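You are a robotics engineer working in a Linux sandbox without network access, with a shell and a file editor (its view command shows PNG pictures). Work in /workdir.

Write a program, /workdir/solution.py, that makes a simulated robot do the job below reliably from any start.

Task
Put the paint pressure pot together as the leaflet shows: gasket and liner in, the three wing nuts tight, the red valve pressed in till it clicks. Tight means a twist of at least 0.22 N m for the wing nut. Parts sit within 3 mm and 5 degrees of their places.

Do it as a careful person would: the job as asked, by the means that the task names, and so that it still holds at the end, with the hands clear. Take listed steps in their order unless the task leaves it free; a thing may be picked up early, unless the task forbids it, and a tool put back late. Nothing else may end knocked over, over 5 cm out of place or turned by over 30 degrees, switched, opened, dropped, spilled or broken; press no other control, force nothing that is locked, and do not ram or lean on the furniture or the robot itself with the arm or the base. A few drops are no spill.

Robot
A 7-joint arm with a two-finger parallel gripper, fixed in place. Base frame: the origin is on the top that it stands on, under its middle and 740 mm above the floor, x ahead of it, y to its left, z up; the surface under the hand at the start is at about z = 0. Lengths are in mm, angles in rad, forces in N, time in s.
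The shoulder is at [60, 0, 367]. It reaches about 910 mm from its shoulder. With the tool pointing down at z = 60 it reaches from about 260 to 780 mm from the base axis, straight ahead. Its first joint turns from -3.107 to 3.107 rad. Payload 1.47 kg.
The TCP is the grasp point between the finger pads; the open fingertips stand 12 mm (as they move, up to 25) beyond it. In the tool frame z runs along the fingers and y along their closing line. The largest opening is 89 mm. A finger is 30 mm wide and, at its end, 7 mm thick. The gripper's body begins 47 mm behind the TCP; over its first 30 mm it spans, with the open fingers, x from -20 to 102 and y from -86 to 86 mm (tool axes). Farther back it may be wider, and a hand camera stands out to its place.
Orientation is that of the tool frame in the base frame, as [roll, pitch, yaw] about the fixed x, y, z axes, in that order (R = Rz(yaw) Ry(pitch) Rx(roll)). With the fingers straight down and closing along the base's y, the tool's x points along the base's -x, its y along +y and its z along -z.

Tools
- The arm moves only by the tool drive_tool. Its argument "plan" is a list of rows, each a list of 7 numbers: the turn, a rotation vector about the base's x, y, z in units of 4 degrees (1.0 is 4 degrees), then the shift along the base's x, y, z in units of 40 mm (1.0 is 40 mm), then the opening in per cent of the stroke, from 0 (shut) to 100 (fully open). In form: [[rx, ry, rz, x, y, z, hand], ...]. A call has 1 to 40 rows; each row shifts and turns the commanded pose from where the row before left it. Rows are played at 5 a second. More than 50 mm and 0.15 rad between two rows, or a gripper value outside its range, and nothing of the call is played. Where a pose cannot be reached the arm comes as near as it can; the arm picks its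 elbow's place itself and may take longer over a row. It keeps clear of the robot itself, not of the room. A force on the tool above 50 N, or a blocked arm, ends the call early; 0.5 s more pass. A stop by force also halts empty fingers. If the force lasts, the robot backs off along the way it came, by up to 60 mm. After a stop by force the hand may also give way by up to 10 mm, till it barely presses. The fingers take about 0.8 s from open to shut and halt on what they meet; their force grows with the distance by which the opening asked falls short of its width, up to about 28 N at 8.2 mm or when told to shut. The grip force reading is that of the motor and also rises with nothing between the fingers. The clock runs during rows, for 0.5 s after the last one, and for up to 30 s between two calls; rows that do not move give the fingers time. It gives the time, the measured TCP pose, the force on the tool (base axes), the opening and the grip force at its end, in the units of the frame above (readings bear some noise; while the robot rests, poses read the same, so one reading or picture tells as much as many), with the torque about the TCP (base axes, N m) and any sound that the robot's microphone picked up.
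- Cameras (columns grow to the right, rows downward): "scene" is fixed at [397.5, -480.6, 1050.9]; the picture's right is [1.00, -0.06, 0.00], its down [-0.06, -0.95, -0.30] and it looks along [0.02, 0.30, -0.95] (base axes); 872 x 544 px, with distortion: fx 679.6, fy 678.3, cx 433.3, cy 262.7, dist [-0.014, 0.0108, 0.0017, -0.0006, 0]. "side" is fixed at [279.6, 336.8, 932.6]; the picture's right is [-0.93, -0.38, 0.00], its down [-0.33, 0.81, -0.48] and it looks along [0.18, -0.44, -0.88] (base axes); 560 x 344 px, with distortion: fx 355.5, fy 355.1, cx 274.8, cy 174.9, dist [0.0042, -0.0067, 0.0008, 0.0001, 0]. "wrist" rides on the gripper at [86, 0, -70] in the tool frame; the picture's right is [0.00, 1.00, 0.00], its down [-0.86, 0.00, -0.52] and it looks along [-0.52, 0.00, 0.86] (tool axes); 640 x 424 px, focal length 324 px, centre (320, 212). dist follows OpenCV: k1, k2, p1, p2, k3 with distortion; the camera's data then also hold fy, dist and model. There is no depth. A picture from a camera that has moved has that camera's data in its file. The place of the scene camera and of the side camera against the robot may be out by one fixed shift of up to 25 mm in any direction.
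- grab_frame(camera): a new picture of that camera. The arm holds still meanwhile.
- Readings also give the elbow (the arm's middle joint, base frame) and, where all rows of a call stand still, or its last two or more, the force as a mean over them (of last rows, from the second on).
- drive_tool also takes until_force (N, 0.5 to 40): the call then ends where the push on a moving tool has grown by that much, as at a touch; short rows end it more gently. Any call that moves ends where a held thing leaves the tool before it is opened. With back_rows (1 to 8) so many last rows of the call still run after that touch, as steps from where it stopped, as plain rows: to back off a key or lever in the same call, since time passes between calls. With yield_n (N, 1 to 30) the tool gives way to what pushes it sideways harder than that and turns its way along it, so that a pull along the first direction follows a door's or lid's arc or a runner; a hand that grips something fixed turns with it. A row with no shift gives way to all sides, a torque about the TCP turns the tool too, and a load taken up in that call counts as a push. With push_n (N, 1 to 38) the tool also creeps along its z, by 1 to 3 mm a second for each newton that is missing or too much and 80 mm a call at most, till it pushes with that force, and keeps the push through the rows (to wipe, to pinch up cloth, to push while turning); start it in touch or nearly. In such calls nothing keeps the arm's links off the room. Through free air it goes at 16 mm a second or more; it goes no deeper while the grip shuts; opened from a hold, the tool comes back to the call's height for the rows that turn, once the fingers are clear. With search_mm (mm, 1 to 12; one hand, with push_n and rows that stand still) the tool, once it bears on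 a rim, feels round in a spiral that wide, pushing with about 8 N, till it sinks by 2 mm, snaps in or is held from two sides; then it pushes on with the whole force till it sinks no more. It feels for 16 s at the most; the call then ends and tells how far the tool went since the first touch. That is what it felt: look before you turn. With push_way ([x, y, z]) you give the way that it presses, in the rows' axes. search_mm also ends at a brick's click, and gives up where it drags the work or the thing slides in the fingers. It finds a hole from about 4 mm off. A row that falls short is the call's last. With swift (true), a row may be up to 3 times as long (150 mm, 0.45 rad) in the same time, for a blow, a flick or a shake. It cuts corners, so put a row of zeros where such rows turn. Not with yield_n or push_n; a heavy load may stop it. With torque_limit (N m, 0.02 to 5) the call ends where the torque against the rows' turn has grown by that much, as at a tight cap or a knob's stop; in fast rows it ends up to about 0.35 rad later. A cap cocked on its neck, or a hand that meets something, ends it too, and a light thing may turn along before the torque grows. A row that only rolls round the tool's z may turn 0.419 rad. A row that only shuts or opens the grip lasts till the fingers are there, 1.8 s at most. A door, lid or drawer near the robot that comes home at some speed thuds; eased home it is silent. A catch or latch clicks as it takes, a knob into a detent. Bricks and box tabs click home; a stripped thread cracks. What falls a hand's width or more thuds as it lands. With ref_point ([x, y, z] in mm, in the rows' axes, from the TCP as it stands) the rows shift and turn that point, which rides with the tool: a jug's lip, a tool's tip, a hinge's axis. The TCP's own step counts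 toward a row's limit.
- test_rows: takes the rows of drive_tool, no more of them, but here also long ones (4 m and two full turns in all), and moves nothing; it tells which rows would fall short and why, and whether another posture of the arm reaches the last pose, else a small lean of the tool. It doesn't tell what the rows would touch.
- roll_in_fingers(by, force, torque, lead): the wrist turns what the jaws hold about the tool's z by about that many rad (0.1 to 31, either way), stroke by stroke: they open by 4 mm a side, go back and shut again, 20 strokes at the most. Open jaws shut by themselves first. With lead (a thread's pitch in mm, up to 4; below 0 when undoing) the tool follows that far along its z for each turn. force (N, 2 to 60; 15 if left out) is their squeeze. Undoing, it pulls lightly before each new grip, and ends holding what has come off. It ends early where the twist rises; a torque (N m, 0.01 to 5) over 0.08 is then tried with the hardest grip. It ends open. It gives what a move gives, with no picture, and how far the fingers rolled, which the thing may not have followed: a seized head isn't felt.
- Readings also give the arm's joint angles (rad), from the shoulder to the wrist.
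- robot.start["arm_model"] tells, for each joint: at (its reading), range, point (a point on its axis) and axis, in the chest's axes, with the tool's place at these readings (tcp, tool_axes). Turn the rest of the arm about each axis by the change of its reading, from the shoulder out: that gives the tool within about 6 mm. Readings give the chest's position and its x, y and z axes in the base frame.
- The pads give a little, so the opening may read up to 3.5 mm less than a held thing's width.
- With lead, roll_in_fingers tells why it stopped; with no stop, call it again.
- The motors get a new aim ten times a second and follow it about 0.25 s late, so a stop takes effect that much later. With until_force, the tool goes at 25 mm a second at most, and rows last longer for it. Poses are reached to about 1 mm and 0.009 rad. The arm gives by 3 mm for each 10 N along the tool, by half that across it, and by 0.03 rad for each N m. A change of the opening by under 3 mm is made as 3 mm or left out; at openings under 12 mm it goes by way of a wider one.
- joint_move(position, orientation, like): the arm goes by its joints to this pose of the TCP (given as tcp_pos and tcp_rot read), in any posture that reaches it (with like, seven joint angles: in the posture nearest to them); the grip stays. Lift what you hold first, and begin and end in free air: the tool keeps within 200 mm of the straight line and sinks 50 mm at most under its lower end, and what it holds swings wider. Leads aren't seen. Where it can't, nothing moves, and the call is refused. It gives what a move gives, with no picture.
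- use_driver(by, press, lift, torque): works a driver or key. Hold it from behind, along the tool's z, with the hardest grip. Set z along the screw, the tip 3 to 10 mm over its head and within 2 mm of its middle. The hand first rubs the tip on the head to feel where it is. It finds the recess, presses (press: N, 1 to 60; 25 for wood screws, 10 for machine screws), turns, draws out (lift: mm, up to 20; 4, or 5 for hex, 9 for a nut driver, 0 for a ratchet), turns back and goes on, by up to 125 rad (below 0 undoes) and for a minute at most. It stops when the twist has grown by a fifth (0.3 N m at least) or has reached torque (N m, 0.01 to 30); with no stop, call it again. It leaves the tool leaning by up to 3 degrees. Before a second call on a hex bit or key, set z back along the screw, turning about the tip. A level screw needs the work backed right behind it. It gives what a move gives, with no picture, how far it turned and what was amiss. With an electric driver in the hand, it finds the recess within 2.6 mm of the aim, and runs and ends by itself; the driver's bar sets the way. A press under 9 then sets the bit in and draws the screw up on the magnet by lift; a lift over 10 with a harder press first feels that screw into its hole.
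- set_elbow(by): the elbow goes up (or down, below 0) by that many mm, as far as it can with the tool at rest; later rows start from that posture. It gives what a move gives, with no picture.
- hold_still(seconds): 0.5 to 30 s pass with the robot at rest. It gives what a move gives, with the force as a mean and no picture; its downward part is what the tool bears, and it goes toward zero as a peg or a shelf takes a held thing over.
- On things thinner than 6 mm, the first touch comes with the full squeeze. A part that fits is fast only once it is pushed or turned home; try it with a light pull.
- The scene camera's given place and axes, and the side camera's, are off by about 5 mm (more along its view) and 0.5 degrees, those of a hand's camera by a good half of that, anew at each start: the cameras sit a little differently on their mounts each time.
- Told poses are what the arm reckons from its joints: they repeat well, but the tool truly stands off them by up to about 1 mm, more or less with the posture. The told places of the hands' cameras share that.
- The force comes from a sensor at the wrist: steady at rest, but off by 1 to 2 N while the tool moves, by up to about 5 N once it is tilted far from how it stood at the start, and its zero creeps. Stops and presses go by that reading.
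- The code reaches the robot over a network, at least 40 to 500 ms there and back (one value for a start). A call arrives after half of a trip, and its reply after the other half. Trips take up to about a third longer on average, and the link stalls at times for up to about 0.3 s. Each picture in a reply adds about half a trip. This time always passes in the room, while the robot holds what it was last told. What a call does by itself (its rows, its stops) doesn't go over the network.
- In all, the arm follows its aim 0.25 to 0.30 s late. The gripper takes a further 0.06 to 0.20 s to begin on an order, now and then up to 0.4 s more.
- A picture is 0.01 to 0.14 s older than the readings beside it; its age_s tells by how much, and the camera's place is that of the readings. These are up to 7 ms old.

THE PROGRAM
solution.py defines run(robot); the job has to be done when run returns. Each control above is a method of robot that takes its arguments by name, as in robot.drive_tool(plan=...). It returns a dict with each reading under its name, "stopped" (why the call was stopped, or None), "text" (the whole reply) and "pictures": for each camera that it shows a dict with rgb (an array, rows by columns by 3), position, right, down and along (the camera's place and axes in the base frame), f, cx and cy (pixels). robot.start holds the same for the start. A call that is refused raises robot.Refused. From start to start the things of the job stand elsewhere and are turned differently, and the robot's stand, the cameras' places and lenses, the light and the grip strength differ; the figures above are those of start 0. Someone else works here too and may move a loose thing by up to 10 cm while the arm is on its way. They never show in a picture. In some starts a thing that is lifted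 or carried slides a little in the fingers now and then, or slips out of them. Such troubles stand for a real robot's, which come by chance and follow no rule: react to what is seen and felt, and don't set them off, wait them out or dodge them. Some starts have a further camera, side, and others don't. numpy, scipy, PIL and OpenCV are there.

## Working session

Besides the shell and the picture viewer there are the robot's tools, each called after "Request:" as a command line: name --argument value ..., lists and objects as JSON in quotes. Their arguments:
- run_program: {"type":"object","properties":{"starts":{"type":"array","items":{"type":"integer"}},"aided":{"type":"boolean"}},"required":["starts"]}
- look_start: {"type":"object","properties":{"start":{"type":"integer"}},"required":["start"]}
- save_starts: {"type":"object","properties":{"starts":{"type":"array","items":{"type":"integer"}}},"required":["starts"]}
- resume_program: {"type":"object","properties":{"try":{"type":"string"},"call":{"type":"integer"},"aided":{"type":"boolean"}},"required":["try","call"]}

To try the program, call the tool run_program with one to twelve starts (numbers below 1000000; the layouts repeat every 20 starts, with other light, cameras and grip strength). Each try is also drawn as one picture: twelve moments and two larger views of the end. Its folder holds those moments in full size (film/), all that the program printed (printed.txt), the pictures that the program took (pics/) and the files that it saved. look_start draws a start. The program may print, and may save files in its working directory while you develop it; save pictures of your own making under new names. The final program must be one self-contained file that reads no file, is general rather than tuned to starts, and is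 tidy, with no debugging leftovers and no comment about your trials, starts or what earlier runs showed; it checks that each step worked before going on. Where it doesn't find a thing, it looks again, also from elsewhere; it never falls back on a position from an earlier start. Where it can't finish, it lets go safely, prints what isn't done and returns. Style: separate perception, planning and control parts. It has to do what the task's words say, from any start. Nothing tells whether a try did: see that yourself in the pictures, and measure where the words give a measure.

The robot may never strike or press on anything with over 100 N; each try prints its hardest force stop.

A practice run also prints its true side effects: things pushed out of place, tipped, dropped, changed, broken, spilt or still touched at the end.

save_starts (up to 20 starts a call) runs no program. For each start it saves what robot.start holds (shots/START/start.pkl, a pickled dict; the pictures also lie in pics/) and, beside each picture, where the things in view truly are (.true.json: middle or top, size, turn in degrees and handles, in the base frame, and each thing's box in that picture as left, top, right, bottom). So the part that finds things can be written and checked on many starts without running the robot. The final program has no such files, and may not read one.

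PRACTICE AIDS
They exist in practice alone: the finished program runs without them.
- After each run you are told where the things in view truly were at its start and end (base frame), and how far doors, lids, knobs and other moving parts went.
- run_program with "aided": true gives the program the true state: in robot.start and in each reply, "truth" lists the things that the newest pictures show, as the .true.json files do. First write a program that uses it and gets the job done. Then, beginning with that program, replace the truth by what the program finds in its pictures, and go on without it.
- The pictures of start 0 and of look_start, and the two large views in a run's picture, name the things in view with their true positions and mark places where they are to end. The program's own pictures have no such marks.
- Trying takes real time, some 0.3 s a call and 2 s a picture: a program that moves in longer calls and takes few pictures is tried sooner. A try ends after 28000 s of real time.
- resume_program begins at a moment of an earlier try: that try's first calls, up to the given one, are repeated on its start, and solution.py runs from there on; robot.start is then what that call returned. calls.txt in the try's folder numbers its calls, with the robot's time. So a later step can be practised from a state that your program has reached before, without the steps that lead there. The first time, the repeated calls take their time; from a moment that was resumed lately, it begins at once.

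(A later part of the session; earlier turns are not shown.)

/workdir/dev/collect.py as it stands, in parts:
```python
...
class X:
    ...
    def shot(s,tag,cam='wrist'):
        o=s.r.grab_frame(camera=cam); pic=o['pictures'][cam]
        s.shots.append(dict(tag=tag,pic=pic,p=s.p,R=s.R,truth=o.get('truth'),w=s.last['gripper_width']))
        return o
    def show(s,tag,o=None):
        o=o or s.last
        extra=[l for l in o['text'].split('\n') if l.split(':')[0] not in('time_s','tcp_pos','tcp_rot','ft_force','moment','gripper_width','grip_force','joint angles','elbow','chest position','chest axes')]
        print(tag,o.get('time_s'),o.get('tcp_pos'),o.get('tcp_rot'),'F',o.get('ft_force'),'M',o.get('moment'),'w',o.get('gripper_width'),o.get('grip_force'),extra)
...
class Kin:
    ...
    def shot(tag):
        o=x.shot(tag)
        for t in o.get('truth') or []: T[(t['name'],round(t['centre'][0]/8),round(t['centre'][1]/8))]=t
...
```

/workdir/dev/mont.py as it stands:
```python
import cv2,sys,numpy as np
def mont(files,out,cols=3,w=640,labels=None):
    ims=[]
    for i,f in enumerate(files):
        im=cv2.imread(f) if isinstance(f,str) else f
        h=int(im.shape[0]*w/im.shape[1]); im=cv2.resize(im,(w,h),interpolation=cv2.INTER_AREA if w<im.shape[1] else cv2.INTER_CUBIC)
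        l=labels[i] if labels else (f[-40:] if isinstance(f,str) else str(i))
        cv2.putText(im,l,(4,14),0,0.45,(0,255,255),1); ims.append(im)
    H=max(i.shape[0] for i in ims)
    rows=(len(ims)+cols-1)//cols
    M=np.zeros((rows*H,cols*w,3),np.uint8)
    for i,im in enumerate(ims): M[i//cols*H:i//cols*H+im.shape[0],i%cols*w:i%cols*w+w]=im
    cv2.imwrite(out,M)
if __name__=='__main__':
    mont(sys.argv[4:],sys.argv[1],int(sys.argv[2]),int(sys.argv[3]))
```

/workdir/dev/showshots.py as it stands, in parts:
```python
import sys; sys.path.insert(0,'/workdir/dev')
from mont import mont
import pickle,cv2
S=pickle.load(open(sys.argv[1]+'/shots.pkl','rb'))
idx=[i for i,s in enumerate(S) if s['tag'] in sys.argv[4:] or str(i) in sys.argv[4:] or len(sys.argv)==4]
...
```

View /workdir/tmp/a.jpg

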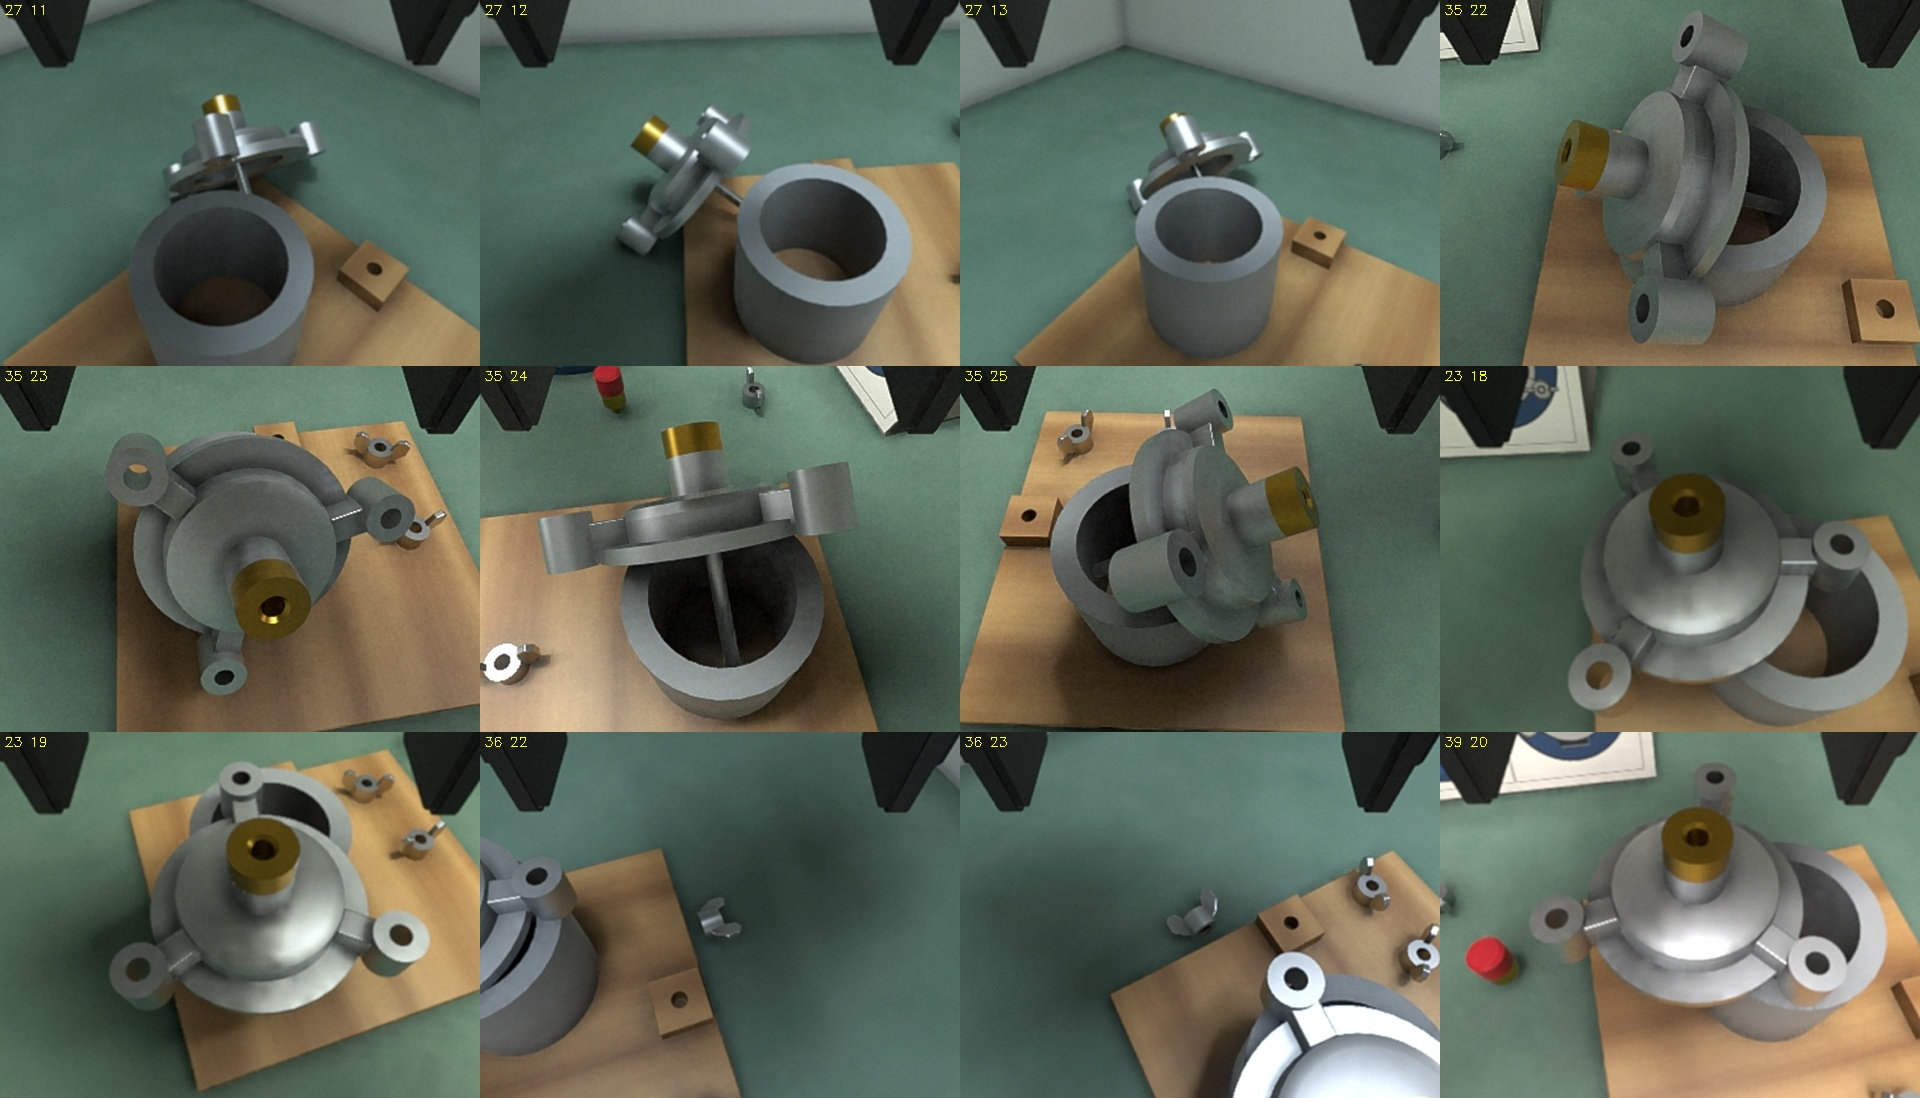

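```bash
cd /workdir; mkdir -p src; cat > src/00_head.py <<'E'
"""Assembles the paint pressure pot: gasket, liner, lid, three wing nuts, relief valve.

The file has five parts: geometry and part models, perception, planning, control, and the job.
Lengths are in mm, angles in rad, forces in N; a pose is a 4 x 4 matrix in the base frame.
"""
import functools
import itertools
from dataclasses import dataclass

import cv2
import numpy as np
from scipy import ndimage
from scipy.spatial.transform import Rotation

# ======================================================================================
# Geometry
# ======================================================================================

DEG = np.pi / 180
EX, EY, EZ = np.eye(3)


def unit(v):
    v = np.asarray(v, float)
    return v / np.maximum(np.linalg.norm(v, axis=-1, keepdims=True), 1e-9)


def norm(v):
    return np.linalg.norm(v, axis=-1)


def wrap(angle, period=2 * np.pi):
    return (angle + period / 2) % period - period / 2


def heading(angle):
    return np.array([np.cos(angle), np.sin(angle), 0.0])


def rot(vector):
    return cv2.Rodrigues(np.asarray(vector, float))[0]


def rotvec(matrix):
    return Rotation.from_matrix(matrix).as_rotvec()


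def angle_between(a, b):
    return np.arccos(np.clip(np.sum(unit(a) * unit(b), axis=-1), -1, 1))


def swing(a, b):
    """The smallest rotation that turns direction a into direction b."""
    axis = np.cross(a, b)
    if norm(axis) < 1e-6:
        axis = np.cross(a, EX if abs(a[0]) < 0.9 else EY)
    return rot(unit(axis) * angle_between(a, b))


def pose(position=(0, 0, 0), rotation=None):
    matrix = np.eye(4)
    matrix[:3, 3] = position
    if rotation is not None:
        matrix[:3, :3] = rotation
    return matrix


def spin(angle):
    return pose(rotation=rot(EZ * angle))


def inverse(frame):
    return pose(-frame[:3, :3].T @ frame[:3, 3], frame[:3, :3].T)


def apply(frame, points):
    return np.asarray(points) @ frame[:3, :3].T + frame[:3, 3]


def shifted(frame, shift):
    return pose(frame[:3, 3] + shift, frame[:3, :3])


def turned(frame, rotation, pivot):
    """The frame after a rotation about a point, both given in the frame's parent."""
    return pose(pivot - rotation @ pivot, rotation) @ frame


def between(a, b, share):
    turn = rotvec(b[:3, :3] @ a[:3, :3].T)
    return pose(a[:3, 3] + share * (b[:3, 3] - a[:3, 3]), rot(share * turn) @ a[:3, :3])


def gap(a, b):
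    """Distance and angle between two poses."""
    return norm(a[:3, 3] - b[:3, 3]), norm(rotvec(a[:3, :3] @ b[:3, :3].T))


def tilt(frame):
    return angle_between(frame[:3, 2], EZ)


def grid(*axes):
    return np.stack(np.meshgrid(*axes, indexing="ij"), -1).reshape(-1, len(axes))


def fractions(length, step):
    count = max(1, int(round(length / step)))
    return (np.arange(count) + 0.5) / count


E
cat > src/10_shapes.py <<'E'
# ======================================================================================
# Models of the things on the bench
# ======================================================================================

MAT, WOOD, BLUE, RED, BRASS, GREY, BLACK = range(7)


def polygon_distance(corners, points):
    """Signed distance of plane points from a polygon, below 0 inside."""
    x, y = points[:, 0], points[:, 1]
    nearest, inside = np.full(len(x), np.inf, np.float32), np.zeros(len(x), bool)
    for (ax, ay), (bx, by) in zip(corners.tolist(), np.roll(corners, -1, 0).tolist()):
        dx, dy = bx - ax, by - ay
        t = np.clip(((x - ax) * dx + (y - ay) * dy) / (dx * dx + dy * dy), 0, 1)
        nearest = np.minimum(nearest, (x - ax - t * dx) ** 2 + (y - ay - t * dy) ** 2)
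        if dy:
            inside ^= ((ay > y) != (by > y)) & (x < ax + (y - ay) * dx / dy)
    return np.sqrt(nearest) * np.where(inside, -1, 1)


class Solid:
    """A plane outline (anticlockwise) swept into a body of one colour.

    edges() yields rows of point, tangent, the two faces' normals and whether they form a crease;
    faces() yields rows of point and normal.
    """

    def __init__(self, outline, colour, frame=None):
        self.outline, self.colour = np.array(outline, float), colour
        self.frame = np.eye(4) if frame is None else frame
        self.sides = np.roll(self.outline, -1, 0) - self.outline
        self.normals = unit(self.sides[:, ::-1] * [1, -1])
        self.creases = angle_between(self.normals, np.roll(self.normals, 1, 0)) > 50 * DEG


class Lathe(Solid):
    """An outline of (radius, height) turned about z."""

    def distance(self, points):
        return polygon_distance(self.outline, np.c_[np.hypot(points[:, 0], points[:, 1]), points[:, 2]])

    @staticmethod
    def _at(pair, angle):
        return pair[0] * np.cos(angle), pair[0] * np.sin(angle), pair[1]

    def edges(self, step):
        at, half = self._at, np.pi / 48
        for i, (corner, side, normal) in enumerate(zip(self.outline, self.sides, self.normals)):
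            if corner[0] > 0:
                for a in 2 * np.pi * fractions(max(2 * np.pi * corner[0], 14 * step), step):
                    yield (*at(corner, a), -np.sin(a), np.cos(a), 0, *at(self.normals[i - 1], a), *at(normal, a),
                           self.creases[i])
            if side[1] and corner[0] + side[0] / 2 > 0:
                for t, a in itertools.product(fractions(norm(side), step), np.arange(48) * 2 * half):
                    yield (*at(corner + t * side, a), *at((-normal[1], normal[0]), a), *at(normal, a - half),
                           *at(normal, a + half), False)

    def faces(self, step):
        for corner, side, normal in zip(self.outline, self.sides, self.normals):
            for point in corner + np.outer(fractions(norm(side), step), side):
                if point[0] > 0:
                    for a in 2 * np.pi * fractions(2 * np.pi * point[0], step):
                        yield *self._at(point, a), *self._at(normal, a)


class Prism(Solid):
    """An outline of (x, z) drawn out evenly to both sides along y."""

    def __init__(self, outline, width, colour, frame=None):
        super().__init__(outline, colour, frame)
        self.half = width / 2

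    def distance(self, points):
        a, b = polygon_distance(self.outline, points[:, [0, 2]]), np.abs(points[:, 1]) - self.half
        return np.hypot(np.maximum(a, 0), np.maximum(b, 0)) + np.minimum(np.maximum(a, b), 0)

    def _across(self, step):
        return self.half * (2 * fractions(2 * self.half, step) - 1)

    def edges(self, step):
        for i, (corner, side, (nx, nz)) in enumerate(zip(self.outline, self.sides, self.normals)):
            mx, mz = self.normals[i - 1]
            for y in self._across(step):
                yield corner[0], y, corner[1], 0, 1, 0, mx, 0, mz, nx, 0, nz, self.creases[i]
            for (x, z), sign in itertools.product(corner + np.outer(fractions(norm(side), step), side), (-1, 1)):
                yield x, sign * self.half, z, -nz, 0, nx, nx, 0, nz, 0, sign, 0, True

    def faces(self, step):
        for corner, side, (nx, nz) in zip(self.outline, self.sides, self.normals):
            for t, y in itertools.product(fractions(norm(side), step), self._across(step)):
                yield corner[0] + t * side[0], y, corner[1] + t * side[1], nx, 0, nz
        low, size = self.outline.min(0), np.ptp(self.outline, axis=0)
        flat = low + size * grid(fractions(size[0], step), fractions(size[1], step))
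        for (x, z), sign in itertools.product(flat[polygon_distance(self.outline, flat) < 0], (-1, 1)):
            yield x, sign * self.half, z, 0, sign, 0


def tube(inner, outer, bottom, top, colour, frame=None):
    return Lathe([(inner, bottom), (outer, bottom), (outer, top), (inner, top)], colour, frame)


def block(x0, x1, width, bottom, top, colour, frame=None):
    return Prism([(x0, bottom), (x1, bottom), (x1, top), (x0, top)], width, colour, frame)


class Model:
    """A rigid thing: samples of its edges and faces, and a grid of distances from it.

    Its own z is its axis, and it looks the same after a turn by `period` about it (0: any turn).
    """

    def __init__(self, name, solids, period, step):
        self.name, self.solids, self.period, self.step = name, solids, period, step
        edges = np.vstack([self._placed(solid, solid.edges(step), 3) for solid in solids])
        faces = [self._placed(solid, solid.faces(1.5 * step), 1) for solid in solids]
        self.points, self.tangents, self.left, self.right = (edges[:, i:i + 3] for i in (0, 3, 6, 9))
        self.crease = edges[:, 12] > 0
        self.skin, self.skin_normals = np.hsplit(np.vstack(faces), 2)
        self.skin_colours = np.concatenate([np.full(len(f), solid.colour) for f, solid in zip(faces, solids)])
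        self.low, self.high = self.points.min(0), self.points.max(0)
        self.middle = EZ * (self.low[2] + self.high[2]) / 2
        self.radius = norm(self.points - self.middle).max()
        self.cell = 0.4 * step
        self.origin = self.low - 10 * self.cell
        axes = [np.arange(a, b + 10 * self.cell, self.cell) for a, b in zip(self.origin, self.high)]
        self.field = self._exact_distance(grid(*axes), solids).reshape([len(a) for a in axes])

    @staticmethod
    def _exact_distance(points, solids):
        each = (solid.distance(apply(inverse(solid.frame), points).astype(np.float32)) for solid in solids)
        return functools.reduce(np.minimum, each, np.full(len(points), np.inf)).astype(np.float32)

    def _placed(self, solid, rows, directions):
        """A solid's samples in the model's frame, less those buried in the other solids."""
        rows = np.array(list(rows), float)
        rows[:, :3] = apply(solid.frame, rows[:, :3])
        for i in range(3, 3 + 3 * directions, 3):
            rows[:, i:i + 3] = rows[:, i:i + 3] @ solid.frame[:3, :3].T
        return rows[self._exact_distance(rows[:, :3], [s for s in self.solids if s is not solid]) > -0.05]

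    def distance(self, points):
        cells = (points - self.origin) / self.cell
        within = np.clip(cells, 0, np.array(self.field.shape) - 1)
        index = np.rint(within).astype(np.intp)
        near, beyond = self.field[index[..., 0], index[..., 1], index[..., 2]], norm(cells - within) * self.cell
        return np.where(beyond > 0, np.sqrt(near ** 2 + beyond ** 2 + 18 * self.cell * beyond), near)

    def hides(self, points, eye):
        """Whether the model stands between each of the points and the eye (all in its frame)."""
        rays, length = unit(eye - points), norm(eye - points)
        closest = np.sum((self.middle - points) * rays, 1)
        chord = np.sqrt(np.maximum(self.radius ** 2 - norm(points + closest[:, None] * rays - self.middle) ** 2, 0))
        first, last = np.maximum(closest - chord, 2 * self.cell), np.minimum(closest + chord, length)
        crossing, hidden = np.flatnonzero(last > first), np.zeros(len(points), bool)
        reach = first[crossing, None] + (last - first)[crossing, None] * np.linspace(0, 1, 48) ** 1.3
        cells = (points[crossing, None] + reach[..., None] * rays[crossing, None] - self.origin) / self.cell
        index = np.ravel_multi_index((cells + 0.5).astype(np.intp).T, self.field.shape, mode="clip")
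        hidden[crossing] = (self.field.ravel()[index] < -0.6 * self.cell).any(0)
        return hidden

    def visible_edges(self, eye):
        sight = eye - self.points
        left, right = np.sum(sight * self.left, 1) > 0, np.sum(sight * self.right, 1) > 0
        index = np.flatnonzero((left != right) | (left & self.crease))
        return index[~self.hides(self.points[index], eye)]

    def visible_skin(self, eye):
        index = np.flatnonzero(np.sum(unit(eye - self.skin) * self.skin_normals, 1) > 0.3)
        return index[~self.hides(self.skin[index], eye)]


E
cat > dev/meas.py <<'E'
import sys,glob,pickle,time
sys.path.insert(0,'/workdir/dev')
exec(open('/workdir/src/00_head.py').read()); exec(open('/workdir/src/10_shapes.py').read())
from mont import mont
np.set_printoptions(suppress=True,precision=2,linewidth=160)
class V:
    def __init__(s,shot):
        p=shot['pic']; s.rgb=p['rgb']; s.f=p['f']; s.c=np.array([p['cx'],p['cy']])-0.5
        s.told=pose(p['position'],Rotation.from_matrix(np.c_[p['right'],p['down'],p['along']]).as_matrix()); s.fix=np.eye(4); s.tag=shot['tag']; s.truth=shot['truth']; s.tool=pose(shot['p'],shot['R'])
        s.im=cv2.GaussianBlur(s.rgb.astype(np.float32),(0,0),0.7)
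    @property
    def T(s): return s.told@s.fix
    def proj(s,P):
        q=apply(inverse(s.T),P); return q[...,:2]/q[...,2:]*s.f+s.c
def load(s):
    d=s if isinstance(s,str) else sorted(glob.glob(f'/workdir/runs/00[4-7]_start{s}'))[0]
    return [V(x) for x in pickle.load(open(d+'/shots.pkl','rb')) if 'dist' not in x['pic']]
def tr(vs,name):
    o=[]
    for v in vs:
        for t in v.truth or []:
            if t['name'].endswith(name) and not any(norm(np.array(t['centre'])-u['centre'])<5 for u in o): o.append(t)
    return o
def overlay(v,items,size=640,pad=12):
    uv=np.vstack([v.proj(apply(T,m.points[m.visible_edges(apply(inverse(T),v.T[:3,3]))])) for m,T in items])
    c=(uv.min(0)+uv.max(0))/2; h=np.ptp(uv,axis=0).max()/2+pad; k=size/2/h
    M=np.array([[-k,0,size/2+k*c[0]],[0,-k,size/2+k*c[1]]]); im=cv2.warpAffine(v.rgb[:,:,::-1].copy(),M,(size,size),flags=cv2.INTER_CUBIC)
    for p in uv@M[:,:2].T+M[:,2]: cv2.circle(im,(int(p[0]*16),int(p[1]*16)),18,(255,0,255),-1,cv2.LINE_AA,4)
    return im
def match(v,P,Tn,L):
    uv=v.proj(P); d=unit(v.proj(P+Tn*0.1)-uv); n=d[:,::-1]*[1,-1]; s=np.arange(-L-1,L+1.01,0.5)
    pr=0
    for o in(-1,0,1):
        xy=(uv[:,None]+o*d[:,None]+s[None,:,None]*n[:,None]).astype(np.float32)
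        pr=pr+cv2.remap(v.im,xy[...,0],xy[...,1],cv2.INTER_CUBIC,borderMode=cv2.BORDER_REPLICATE)/3
    g=norm(pr[:,2:]-pr[:,:-2]); s=s[2:-2]; a,b,c=g[:,:-2],g[:,1:-1],g[:,2:]
    sc=np.where((b>=a)&(b>c)&(b>4),np.sqrt(b)*np.exp(-(s/L)**2*1.5),0); i=sc.argmax(1); r=np.arange(len(P))
    off=s[i]+0.25*(a-c)[r,i]/np.minimum((a-2*b+c)[r,i],-1e-6)
    ok=(sc.max(1)>0)&(uv[:,0]>3)&(uv[:,0]<636)&(uv[:,1]>3)&(uv[:,1]<420)
    return uv+off[:,None]*n,n,ok*np.minimum(1,b[r,i]/15)
def fit(vs,m,T,cal=False,Ls=(10,8,6,4,3,3,2,2),sig=(50,50,50,1,1,1)):
    from scipy.optimize import least_squares
    T0=T.copy(); x=np.zeros(12); f0=vs[0].fix
    def un(x):
        if cal:
            for v in vs: v.fix=pose(x[6:9],rot(x[9:]/100))
        return pose(T0[:3,3]+x[:3],rot(x[3:6]/100)@T0[:3,:3])
    for L in Ls:
        T=un(x); D=[]
        for v in vs:
            i=m.visible_edges(apply(inverse(T),v.T[:3,3])); D.append((m.points[i],*match(v,apply(T,m.points[i]),m.tangents[i]@T[:3,:3].T,L)))
        def res(x):
            T=un(x); r=np.concatenate([np.sum((v.proj(apply(T,P))-q)*n,1) for v,(P,q,n,w) in zip(vs,D)]); w=np.concatenate([d[3] for d in D]); c=L/4
            return np.r_[np.sign(r)*np.sqrt(w*np.log1p((r/c)**2))*c,x[:6]/np.array(sig)/[1,1,1,100,100,100],x[6:9]/3,x[9:]/0.6]
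        x=least_squares(res,x,max_nfev=15).x
    return un(x),x[6:]
def report(sets,m):
    "mean offset of each lathe circle in (r,z) and of each silhouette"
    rows={}
    for vs,T in sets:
        for v in vs:
            i=m.visible_edges(apply(inverse(T),v.T[:3,3])); P=m.points[i]; q,n,w=match(v,apply(T,P),m.tangents[i]@T[:3,:3].T,3)
            uv=v.proj(apply(T,P)); r=np.sum((q-uv)*n,1)
            for s in m.solids:
                F=T@s.frame; l=apply(inverse(s.frame),P); t=m.tangents[i]@s.frame[:3,:3]
                if isinstance(s,Lathe):
                    rz=np.c_[np.hypot(l[:,0],l[:,1]),l[:,2]]; er=unit(l*[1,1,0]); circ=(abs(t[:,2])<1e-6)&(abs(np.sum(t*er,1))<1e-3)
                    Jr=np.sum((v.proj(apply(F,l+er*.1))-uv)*n,1)*10; Jz=np.sum((v.proj(apply(F,l+EZ*.1))-uv)*n,1)*10
                    for c,sd in zip(s.outline,s.sides):
                        k=circ&(norm(rz-c)<1e-3)&(w>0.3); rows.setdefault(('circle',*c.round(2).tolist()),[]).append(np.c_[Jr,Jz,r,w][k])
                        if sd[0]==0:
                            k=~circ&(abs(rz[:,0]-c[0])<1e-3)&((rz[:,1]-c[1])/sd[1]>0)&((rz[:,1]-c[1])/sd[1]<1)&(w>0.3); rows.setdefault(('side',*c.round(2).tolist()),[]).append(np.c_[Jr,Jz*0,r,w][k])
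    for k,R in rows.items():
        R=np.vstack(R)
        if len(R)<25: continue
        x=np.zeros(2)
        for it in range(15):
            e=R[:,2]-R[:,:2]@x; w=R[:,3]/(1+(e/0.5)**2); x=np.linalg.solve((R[:,:2].T*w)@R[:,:2]+1e-2*np.eye(2),(R[:,:2].T*w)@R[:,2])
        print(k,len(R),'->',np.array(k[1:])+x,'mad %.2f'%np.median(abs(e)))
def three(f,r=0): return [s for a in(90,210,330) for s in f(spin(a*DEG)@pose((r,0,0)))]
E
cat > dev/m1.py <<'E'
exec(open('/workdir/dev/meas.py').read())
t=time.time()
POT=Model('pot',[Lathe([(0,0),(72,0),(72,10),(36,10),(36,78),(48,78),(48,85),(31,85),(31,10),(0,10)],BLUE),tube(31,33,84,88,GREY)]+three(lambda F:[block(46,67,16,78,85,BLUE,F)])+three(lambda F:[tube(0,4,85,136,GREY,F)],58),2*np.pi/3,3.5)
print(time.time()-t,len(POT.points),len(POT.skin),POT.field.shape)
sets=[]
for s in (0,12,20,21,22,23,24,25):
    A=load(s); vs=[v for v in A if v.tag=='pot']; t=tr(A,'pot')[0]
    T,c=fit(vs,POT,pose([*t['centre'][:2],0],rot(EZ*t['yaw']*DEG)),True,sig=(50,50,.01,.001,.001,1)); print(s,T[:3,3]-[*t['centre'][:2],0],rotvec(T[:3,:3])/DEG,t['yaw'],c,(inverse(vs[0].tool)@vs[0].T)[:3,3]); sets.append((vs,T))
report(sets,POT)
mont([overlay(v,[(POT,sets[0][1])]) for v in sets[0][0][2:]],'tmp/a.jpg',3,640)
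E
python3 dev/m1.py
```

```text
2.2194066047668457 5469 3086 (123, 123, 118)
0 [-1.26  0.14  0.  ] [ 0.01 -0.04 -3.45] -3.0 [-0.41 -0.45  4.07  2.16 -0.53 -0.48] [ 84.91  -1.1  -65.58]
12 [-0.03  0.62  0.  ] [  0.02  -0.33 162.89] 163.0 [ 0.3  -0.54  0.52  1.61 -0.81 -0.46] [ 87.1    0.82 -69.2 ]
20 [-0.52 -0.18  0.  ] [ 0.03  0.01 -2.93] -3.0 [-2.91  3.4  10.01  1.52 -0.19  0.34] [ 77.68  -2.66 -62.85]
21 [-0.1  2.   0. ] [ 0.16 -0.11 38.43] 38.0 [ 1.12 -1.47  7.87  1.6   0.41 -0.1 ] [ 82.73   1.83 -62.17]
22 [-0.24 -0.3   0.  ] [  0.03   0.16 -11.19] -11.0 [-1.9  -1.85  3.83  1.51 -0.35 -0.76] [ 86.7   -1.72 -65.02]
23 [0.22 0.06 0.  ] [   0.02    0.   -120.07] -119.0 [ 2.04  1.44  8.65  1.44 -0.08  0.11] [ 81.2    1.47 -62.94]
24 [-0.74  1.18  0.  ] [  0.07  -0.03 -87.34] -87.0 [-0.29 -0.09  9.81  1.82 -0.43  0.11] [ 80.9    0.17 -61.1 ]
25 [-1.11  0.51  0.  ] [ 0.1  -0.04  5.01] 5.0 [ 2.01 -0.52  1.96  1.35 -0.43 -0.62] [ 86.2    2.7  -67.75]
('circle', 72.0, 0.0) 820 -> [71.66 -2.81] mad 0.45
('side', 72.0, 0.0) 189 -> [71.96  0.  ] mad 0.33
('circle', 72.0, 10.0) 3012 -> [71.87  7.23] mad 0.62
('circle', 36.0, 10.0) 389 -> [36.16  9.28] mad 0.75
('side', 36.0, 10.0) 76 -> [36.22 10.  ] mad 0.40
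('circle', 48.0, 78.0) 715 -> [48.79 81.81] mad 0.52
('side', 48.0, 78.0) 108 -> [49.13 78.  ] mad 0.44
('circle', 48.0, 85.0) 2712 -> [49.09 85.22] mad 0.68
('circle', 31.0, 85.0) 2170 -> [30.99 84.96] mad 0.85
('side', 31.0, 85.0) 234 -> [31.06 85.  ] mad 0.55
('circle', 31.0, 10.0) 853 -> [30.65  9.  ] mad 1.15
('circle', 31.0, 84.0) 1427 -> [31.53 83.39] mad 0.75
('side', 33.0, 84.0) 63 -> [32.64 84.  ] mad 0.40
('circle', 33.0, 88.0) 2330 -> [32.73 88.25] mad 0.62
('circle', 31.0, 88.0) 2226 -> [31.33 89.08] mad 0.69
('side', 31.0, 88.0) 64 -> [31.28 88.  ] mad 0.43
('circle', 4.0, 85.0) 711 -> [ 3.59 85.14] mad 0.75
('side', 4.0, 85.0) 3385 -> [ 3.78 85.  ] mad 0.57
('circle', 4.0, 136.0) 884 -> [  3.56 135.25] mad 0.96
```

View /workdir/tmp/a.jpg

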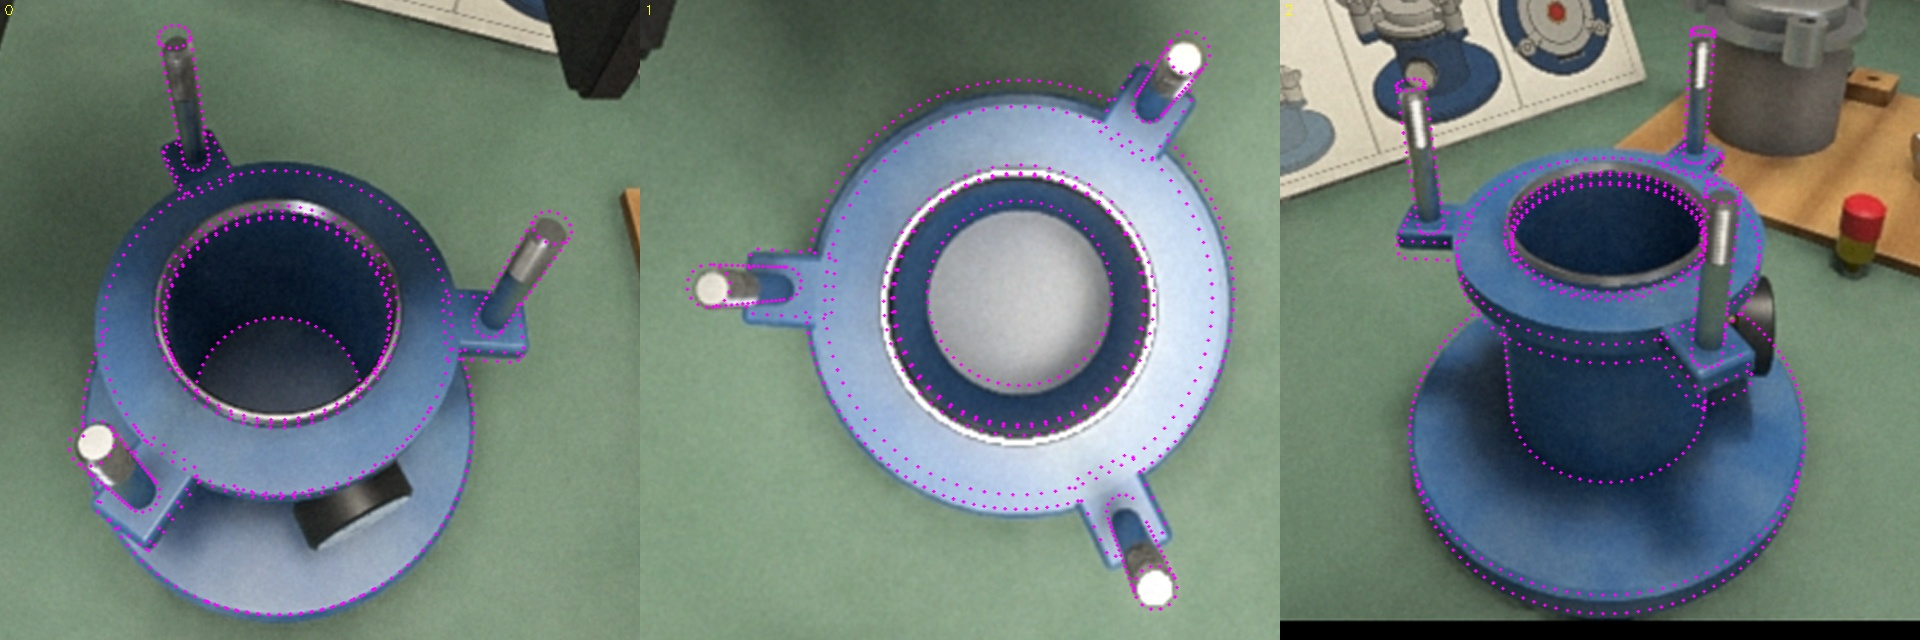

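```bash
cd /workdir; cat > dev/m1.py <<'E'
exec(open('/workdir/dev/meas.py').read())
t=time.time()
POT=Model('pot',[Lathe([(0,0),(72,0),(72,10),(36,10),(36,84),(48,84),(48,92),(31,92),(31,10),(0,10)],BLUE),tube(31,33,91,96,GREY)]+three(lambda F:[block(46,67,16,86,92,BLUE,F)])+three(lambda F:[tube(0,4,92,136,GREY,F)],58),2*np.pi/3,3.5)
sets=[]
for s in (0,12,20,21,22,23,24,25):
    A=load(s); vs=[v for v in A if v.tag=='pot']; t=tr(A,'pot')[0]
    T,c=fit(vs,POT,pose([*t['centre'][:2],0],rot(EZ*t['yaw']*DEG)),True,sig=(50,50,.001,.00001,.00001,1)); print(s,T[:3,3]-[*t['centre'][:2],0],rotvec(T[:3,:3])/DEG,t['yaw'],c,(inverse(vs[0].tool)@vs[0].T)[:3,3]); sets.append((vs,T))
report(sets,POT)
mont([overlay(v,[(POT,sets[0][1])],960) for v in sets[0][0][2::2]],'tmp/a.jpg',2,960)
E
python3 dev/m1.py
```

```text
0 [-0.99  0.07 -0.  ] [ 0.   -0.   -3.65] -3.0 [-0.27  1.41  1.14  2.15 -0.62  0.15] [ 84.83  -0.96 -69.05]
12 [ 0.13 -0.09  0.  ] [ -0.   -0.  163.3] 163.0 [-0.5   4.93 -5.42  2.65 -0.34 -0.75] [ 85.51   0.03 -77.11]
20 [-0.26 -0.15  0.  ] [ 0.   0.  -2.8] -3.0 [-4.03  7.63  4.24  1.76  0.31 -0.18] [ 77.03  -3.79 -69.97]
21 [-0.16  1.47  0.  ] [ 0.   -0.   38.11] 38.0 [0.53 4.22 2.14 2.71 0.69 0.77] [ 80.84   1.24 -70.02]
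22 [ 0.46 -0.62  0.  ] [  0.    -0.   -11.19] -11.0 [-1.62  2.99 -2.43  2.32 -0.43 -0.47] [ 85.8   -1.43 -72.88]
23 [0.32 0.04 0.  ] [   0.      0.   -119.97] -119.0 [ 2.13  5.83  3.16  1.86 -0.08  0.28] [ 80.28   1.55 -69.91]
24 [-0.76  1.11  0.  ] [  0.     0.   -87.23] -87.0 [-0.73  3.95  5.17  2.27 -0.17  0.23] [ 79.86  -0.27 -67.16]
25 [-1.12 -0.06  0.  ] [ 0.   -0.    4.99] 5.0 [ 0.62  4.62 -4.02  2.16  0.2   0.01] [ 84.9    1.33 -75.53]
('circle', 72.0, 0.0) 812 -> [71.78  0.44] mad 0.28
('side', 72.0, 0.0) 186 -> [72.  0.] mad 0.20
('circle', 72.0, 10.0) 3293 -> [71.89  9.42] mad 0.49
('circle', 36.0, 10.0) 401 -> [36.54 10.22] mad 0.88
('side', 36.0, 10.0) 89 -> [36.69 10.  ] mad 0.60
('circle', 48.0, 84.0) 736 -> [48.86 90.13] mad 0.54
('side', 48.0, 84.0) 111 -> [49.26 84.  ] mad 0.30
('circle', 48.0, 92.0) 3043 -> [49.16 91.46] mad 0.35
('circle', 31.0, 92.0) 2210 -> [31.01 91.2 ] mad 0.71
('side', 31.0, 92.0) 249 -> [31.11 92.  ] mad 0.41
('circle', 31.0, 10.0) 957 -> [30.64 12.38] mad 0.72
('circle', 31.0, 91.0) 1538 -> [32.13 89.07] mad 0.56
('side', 33.0, 91.0) 63 -> [32.69 91.  ] mad 0.22
('circle', 33.0, 96.0) 2351 -> [32.66 96.03] mad 0.34
('circle', 31.0, 96.0) 2235 -> [31.31 96.32] mad 0.33
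('side', 31.0, 96.0) 63 -> [31.42 96.  ] mad 0.22
('circle', 4.0, 92.0) 777 -> [ 3.53 91.46] mad 0.39
('side', 4.0, 92.0) 3042 -> [ 3.79 92.  ] mad 0.43
('circle', 4.0, 136.0) 1640 -> [  3.86 135.72] mad 0.68
```

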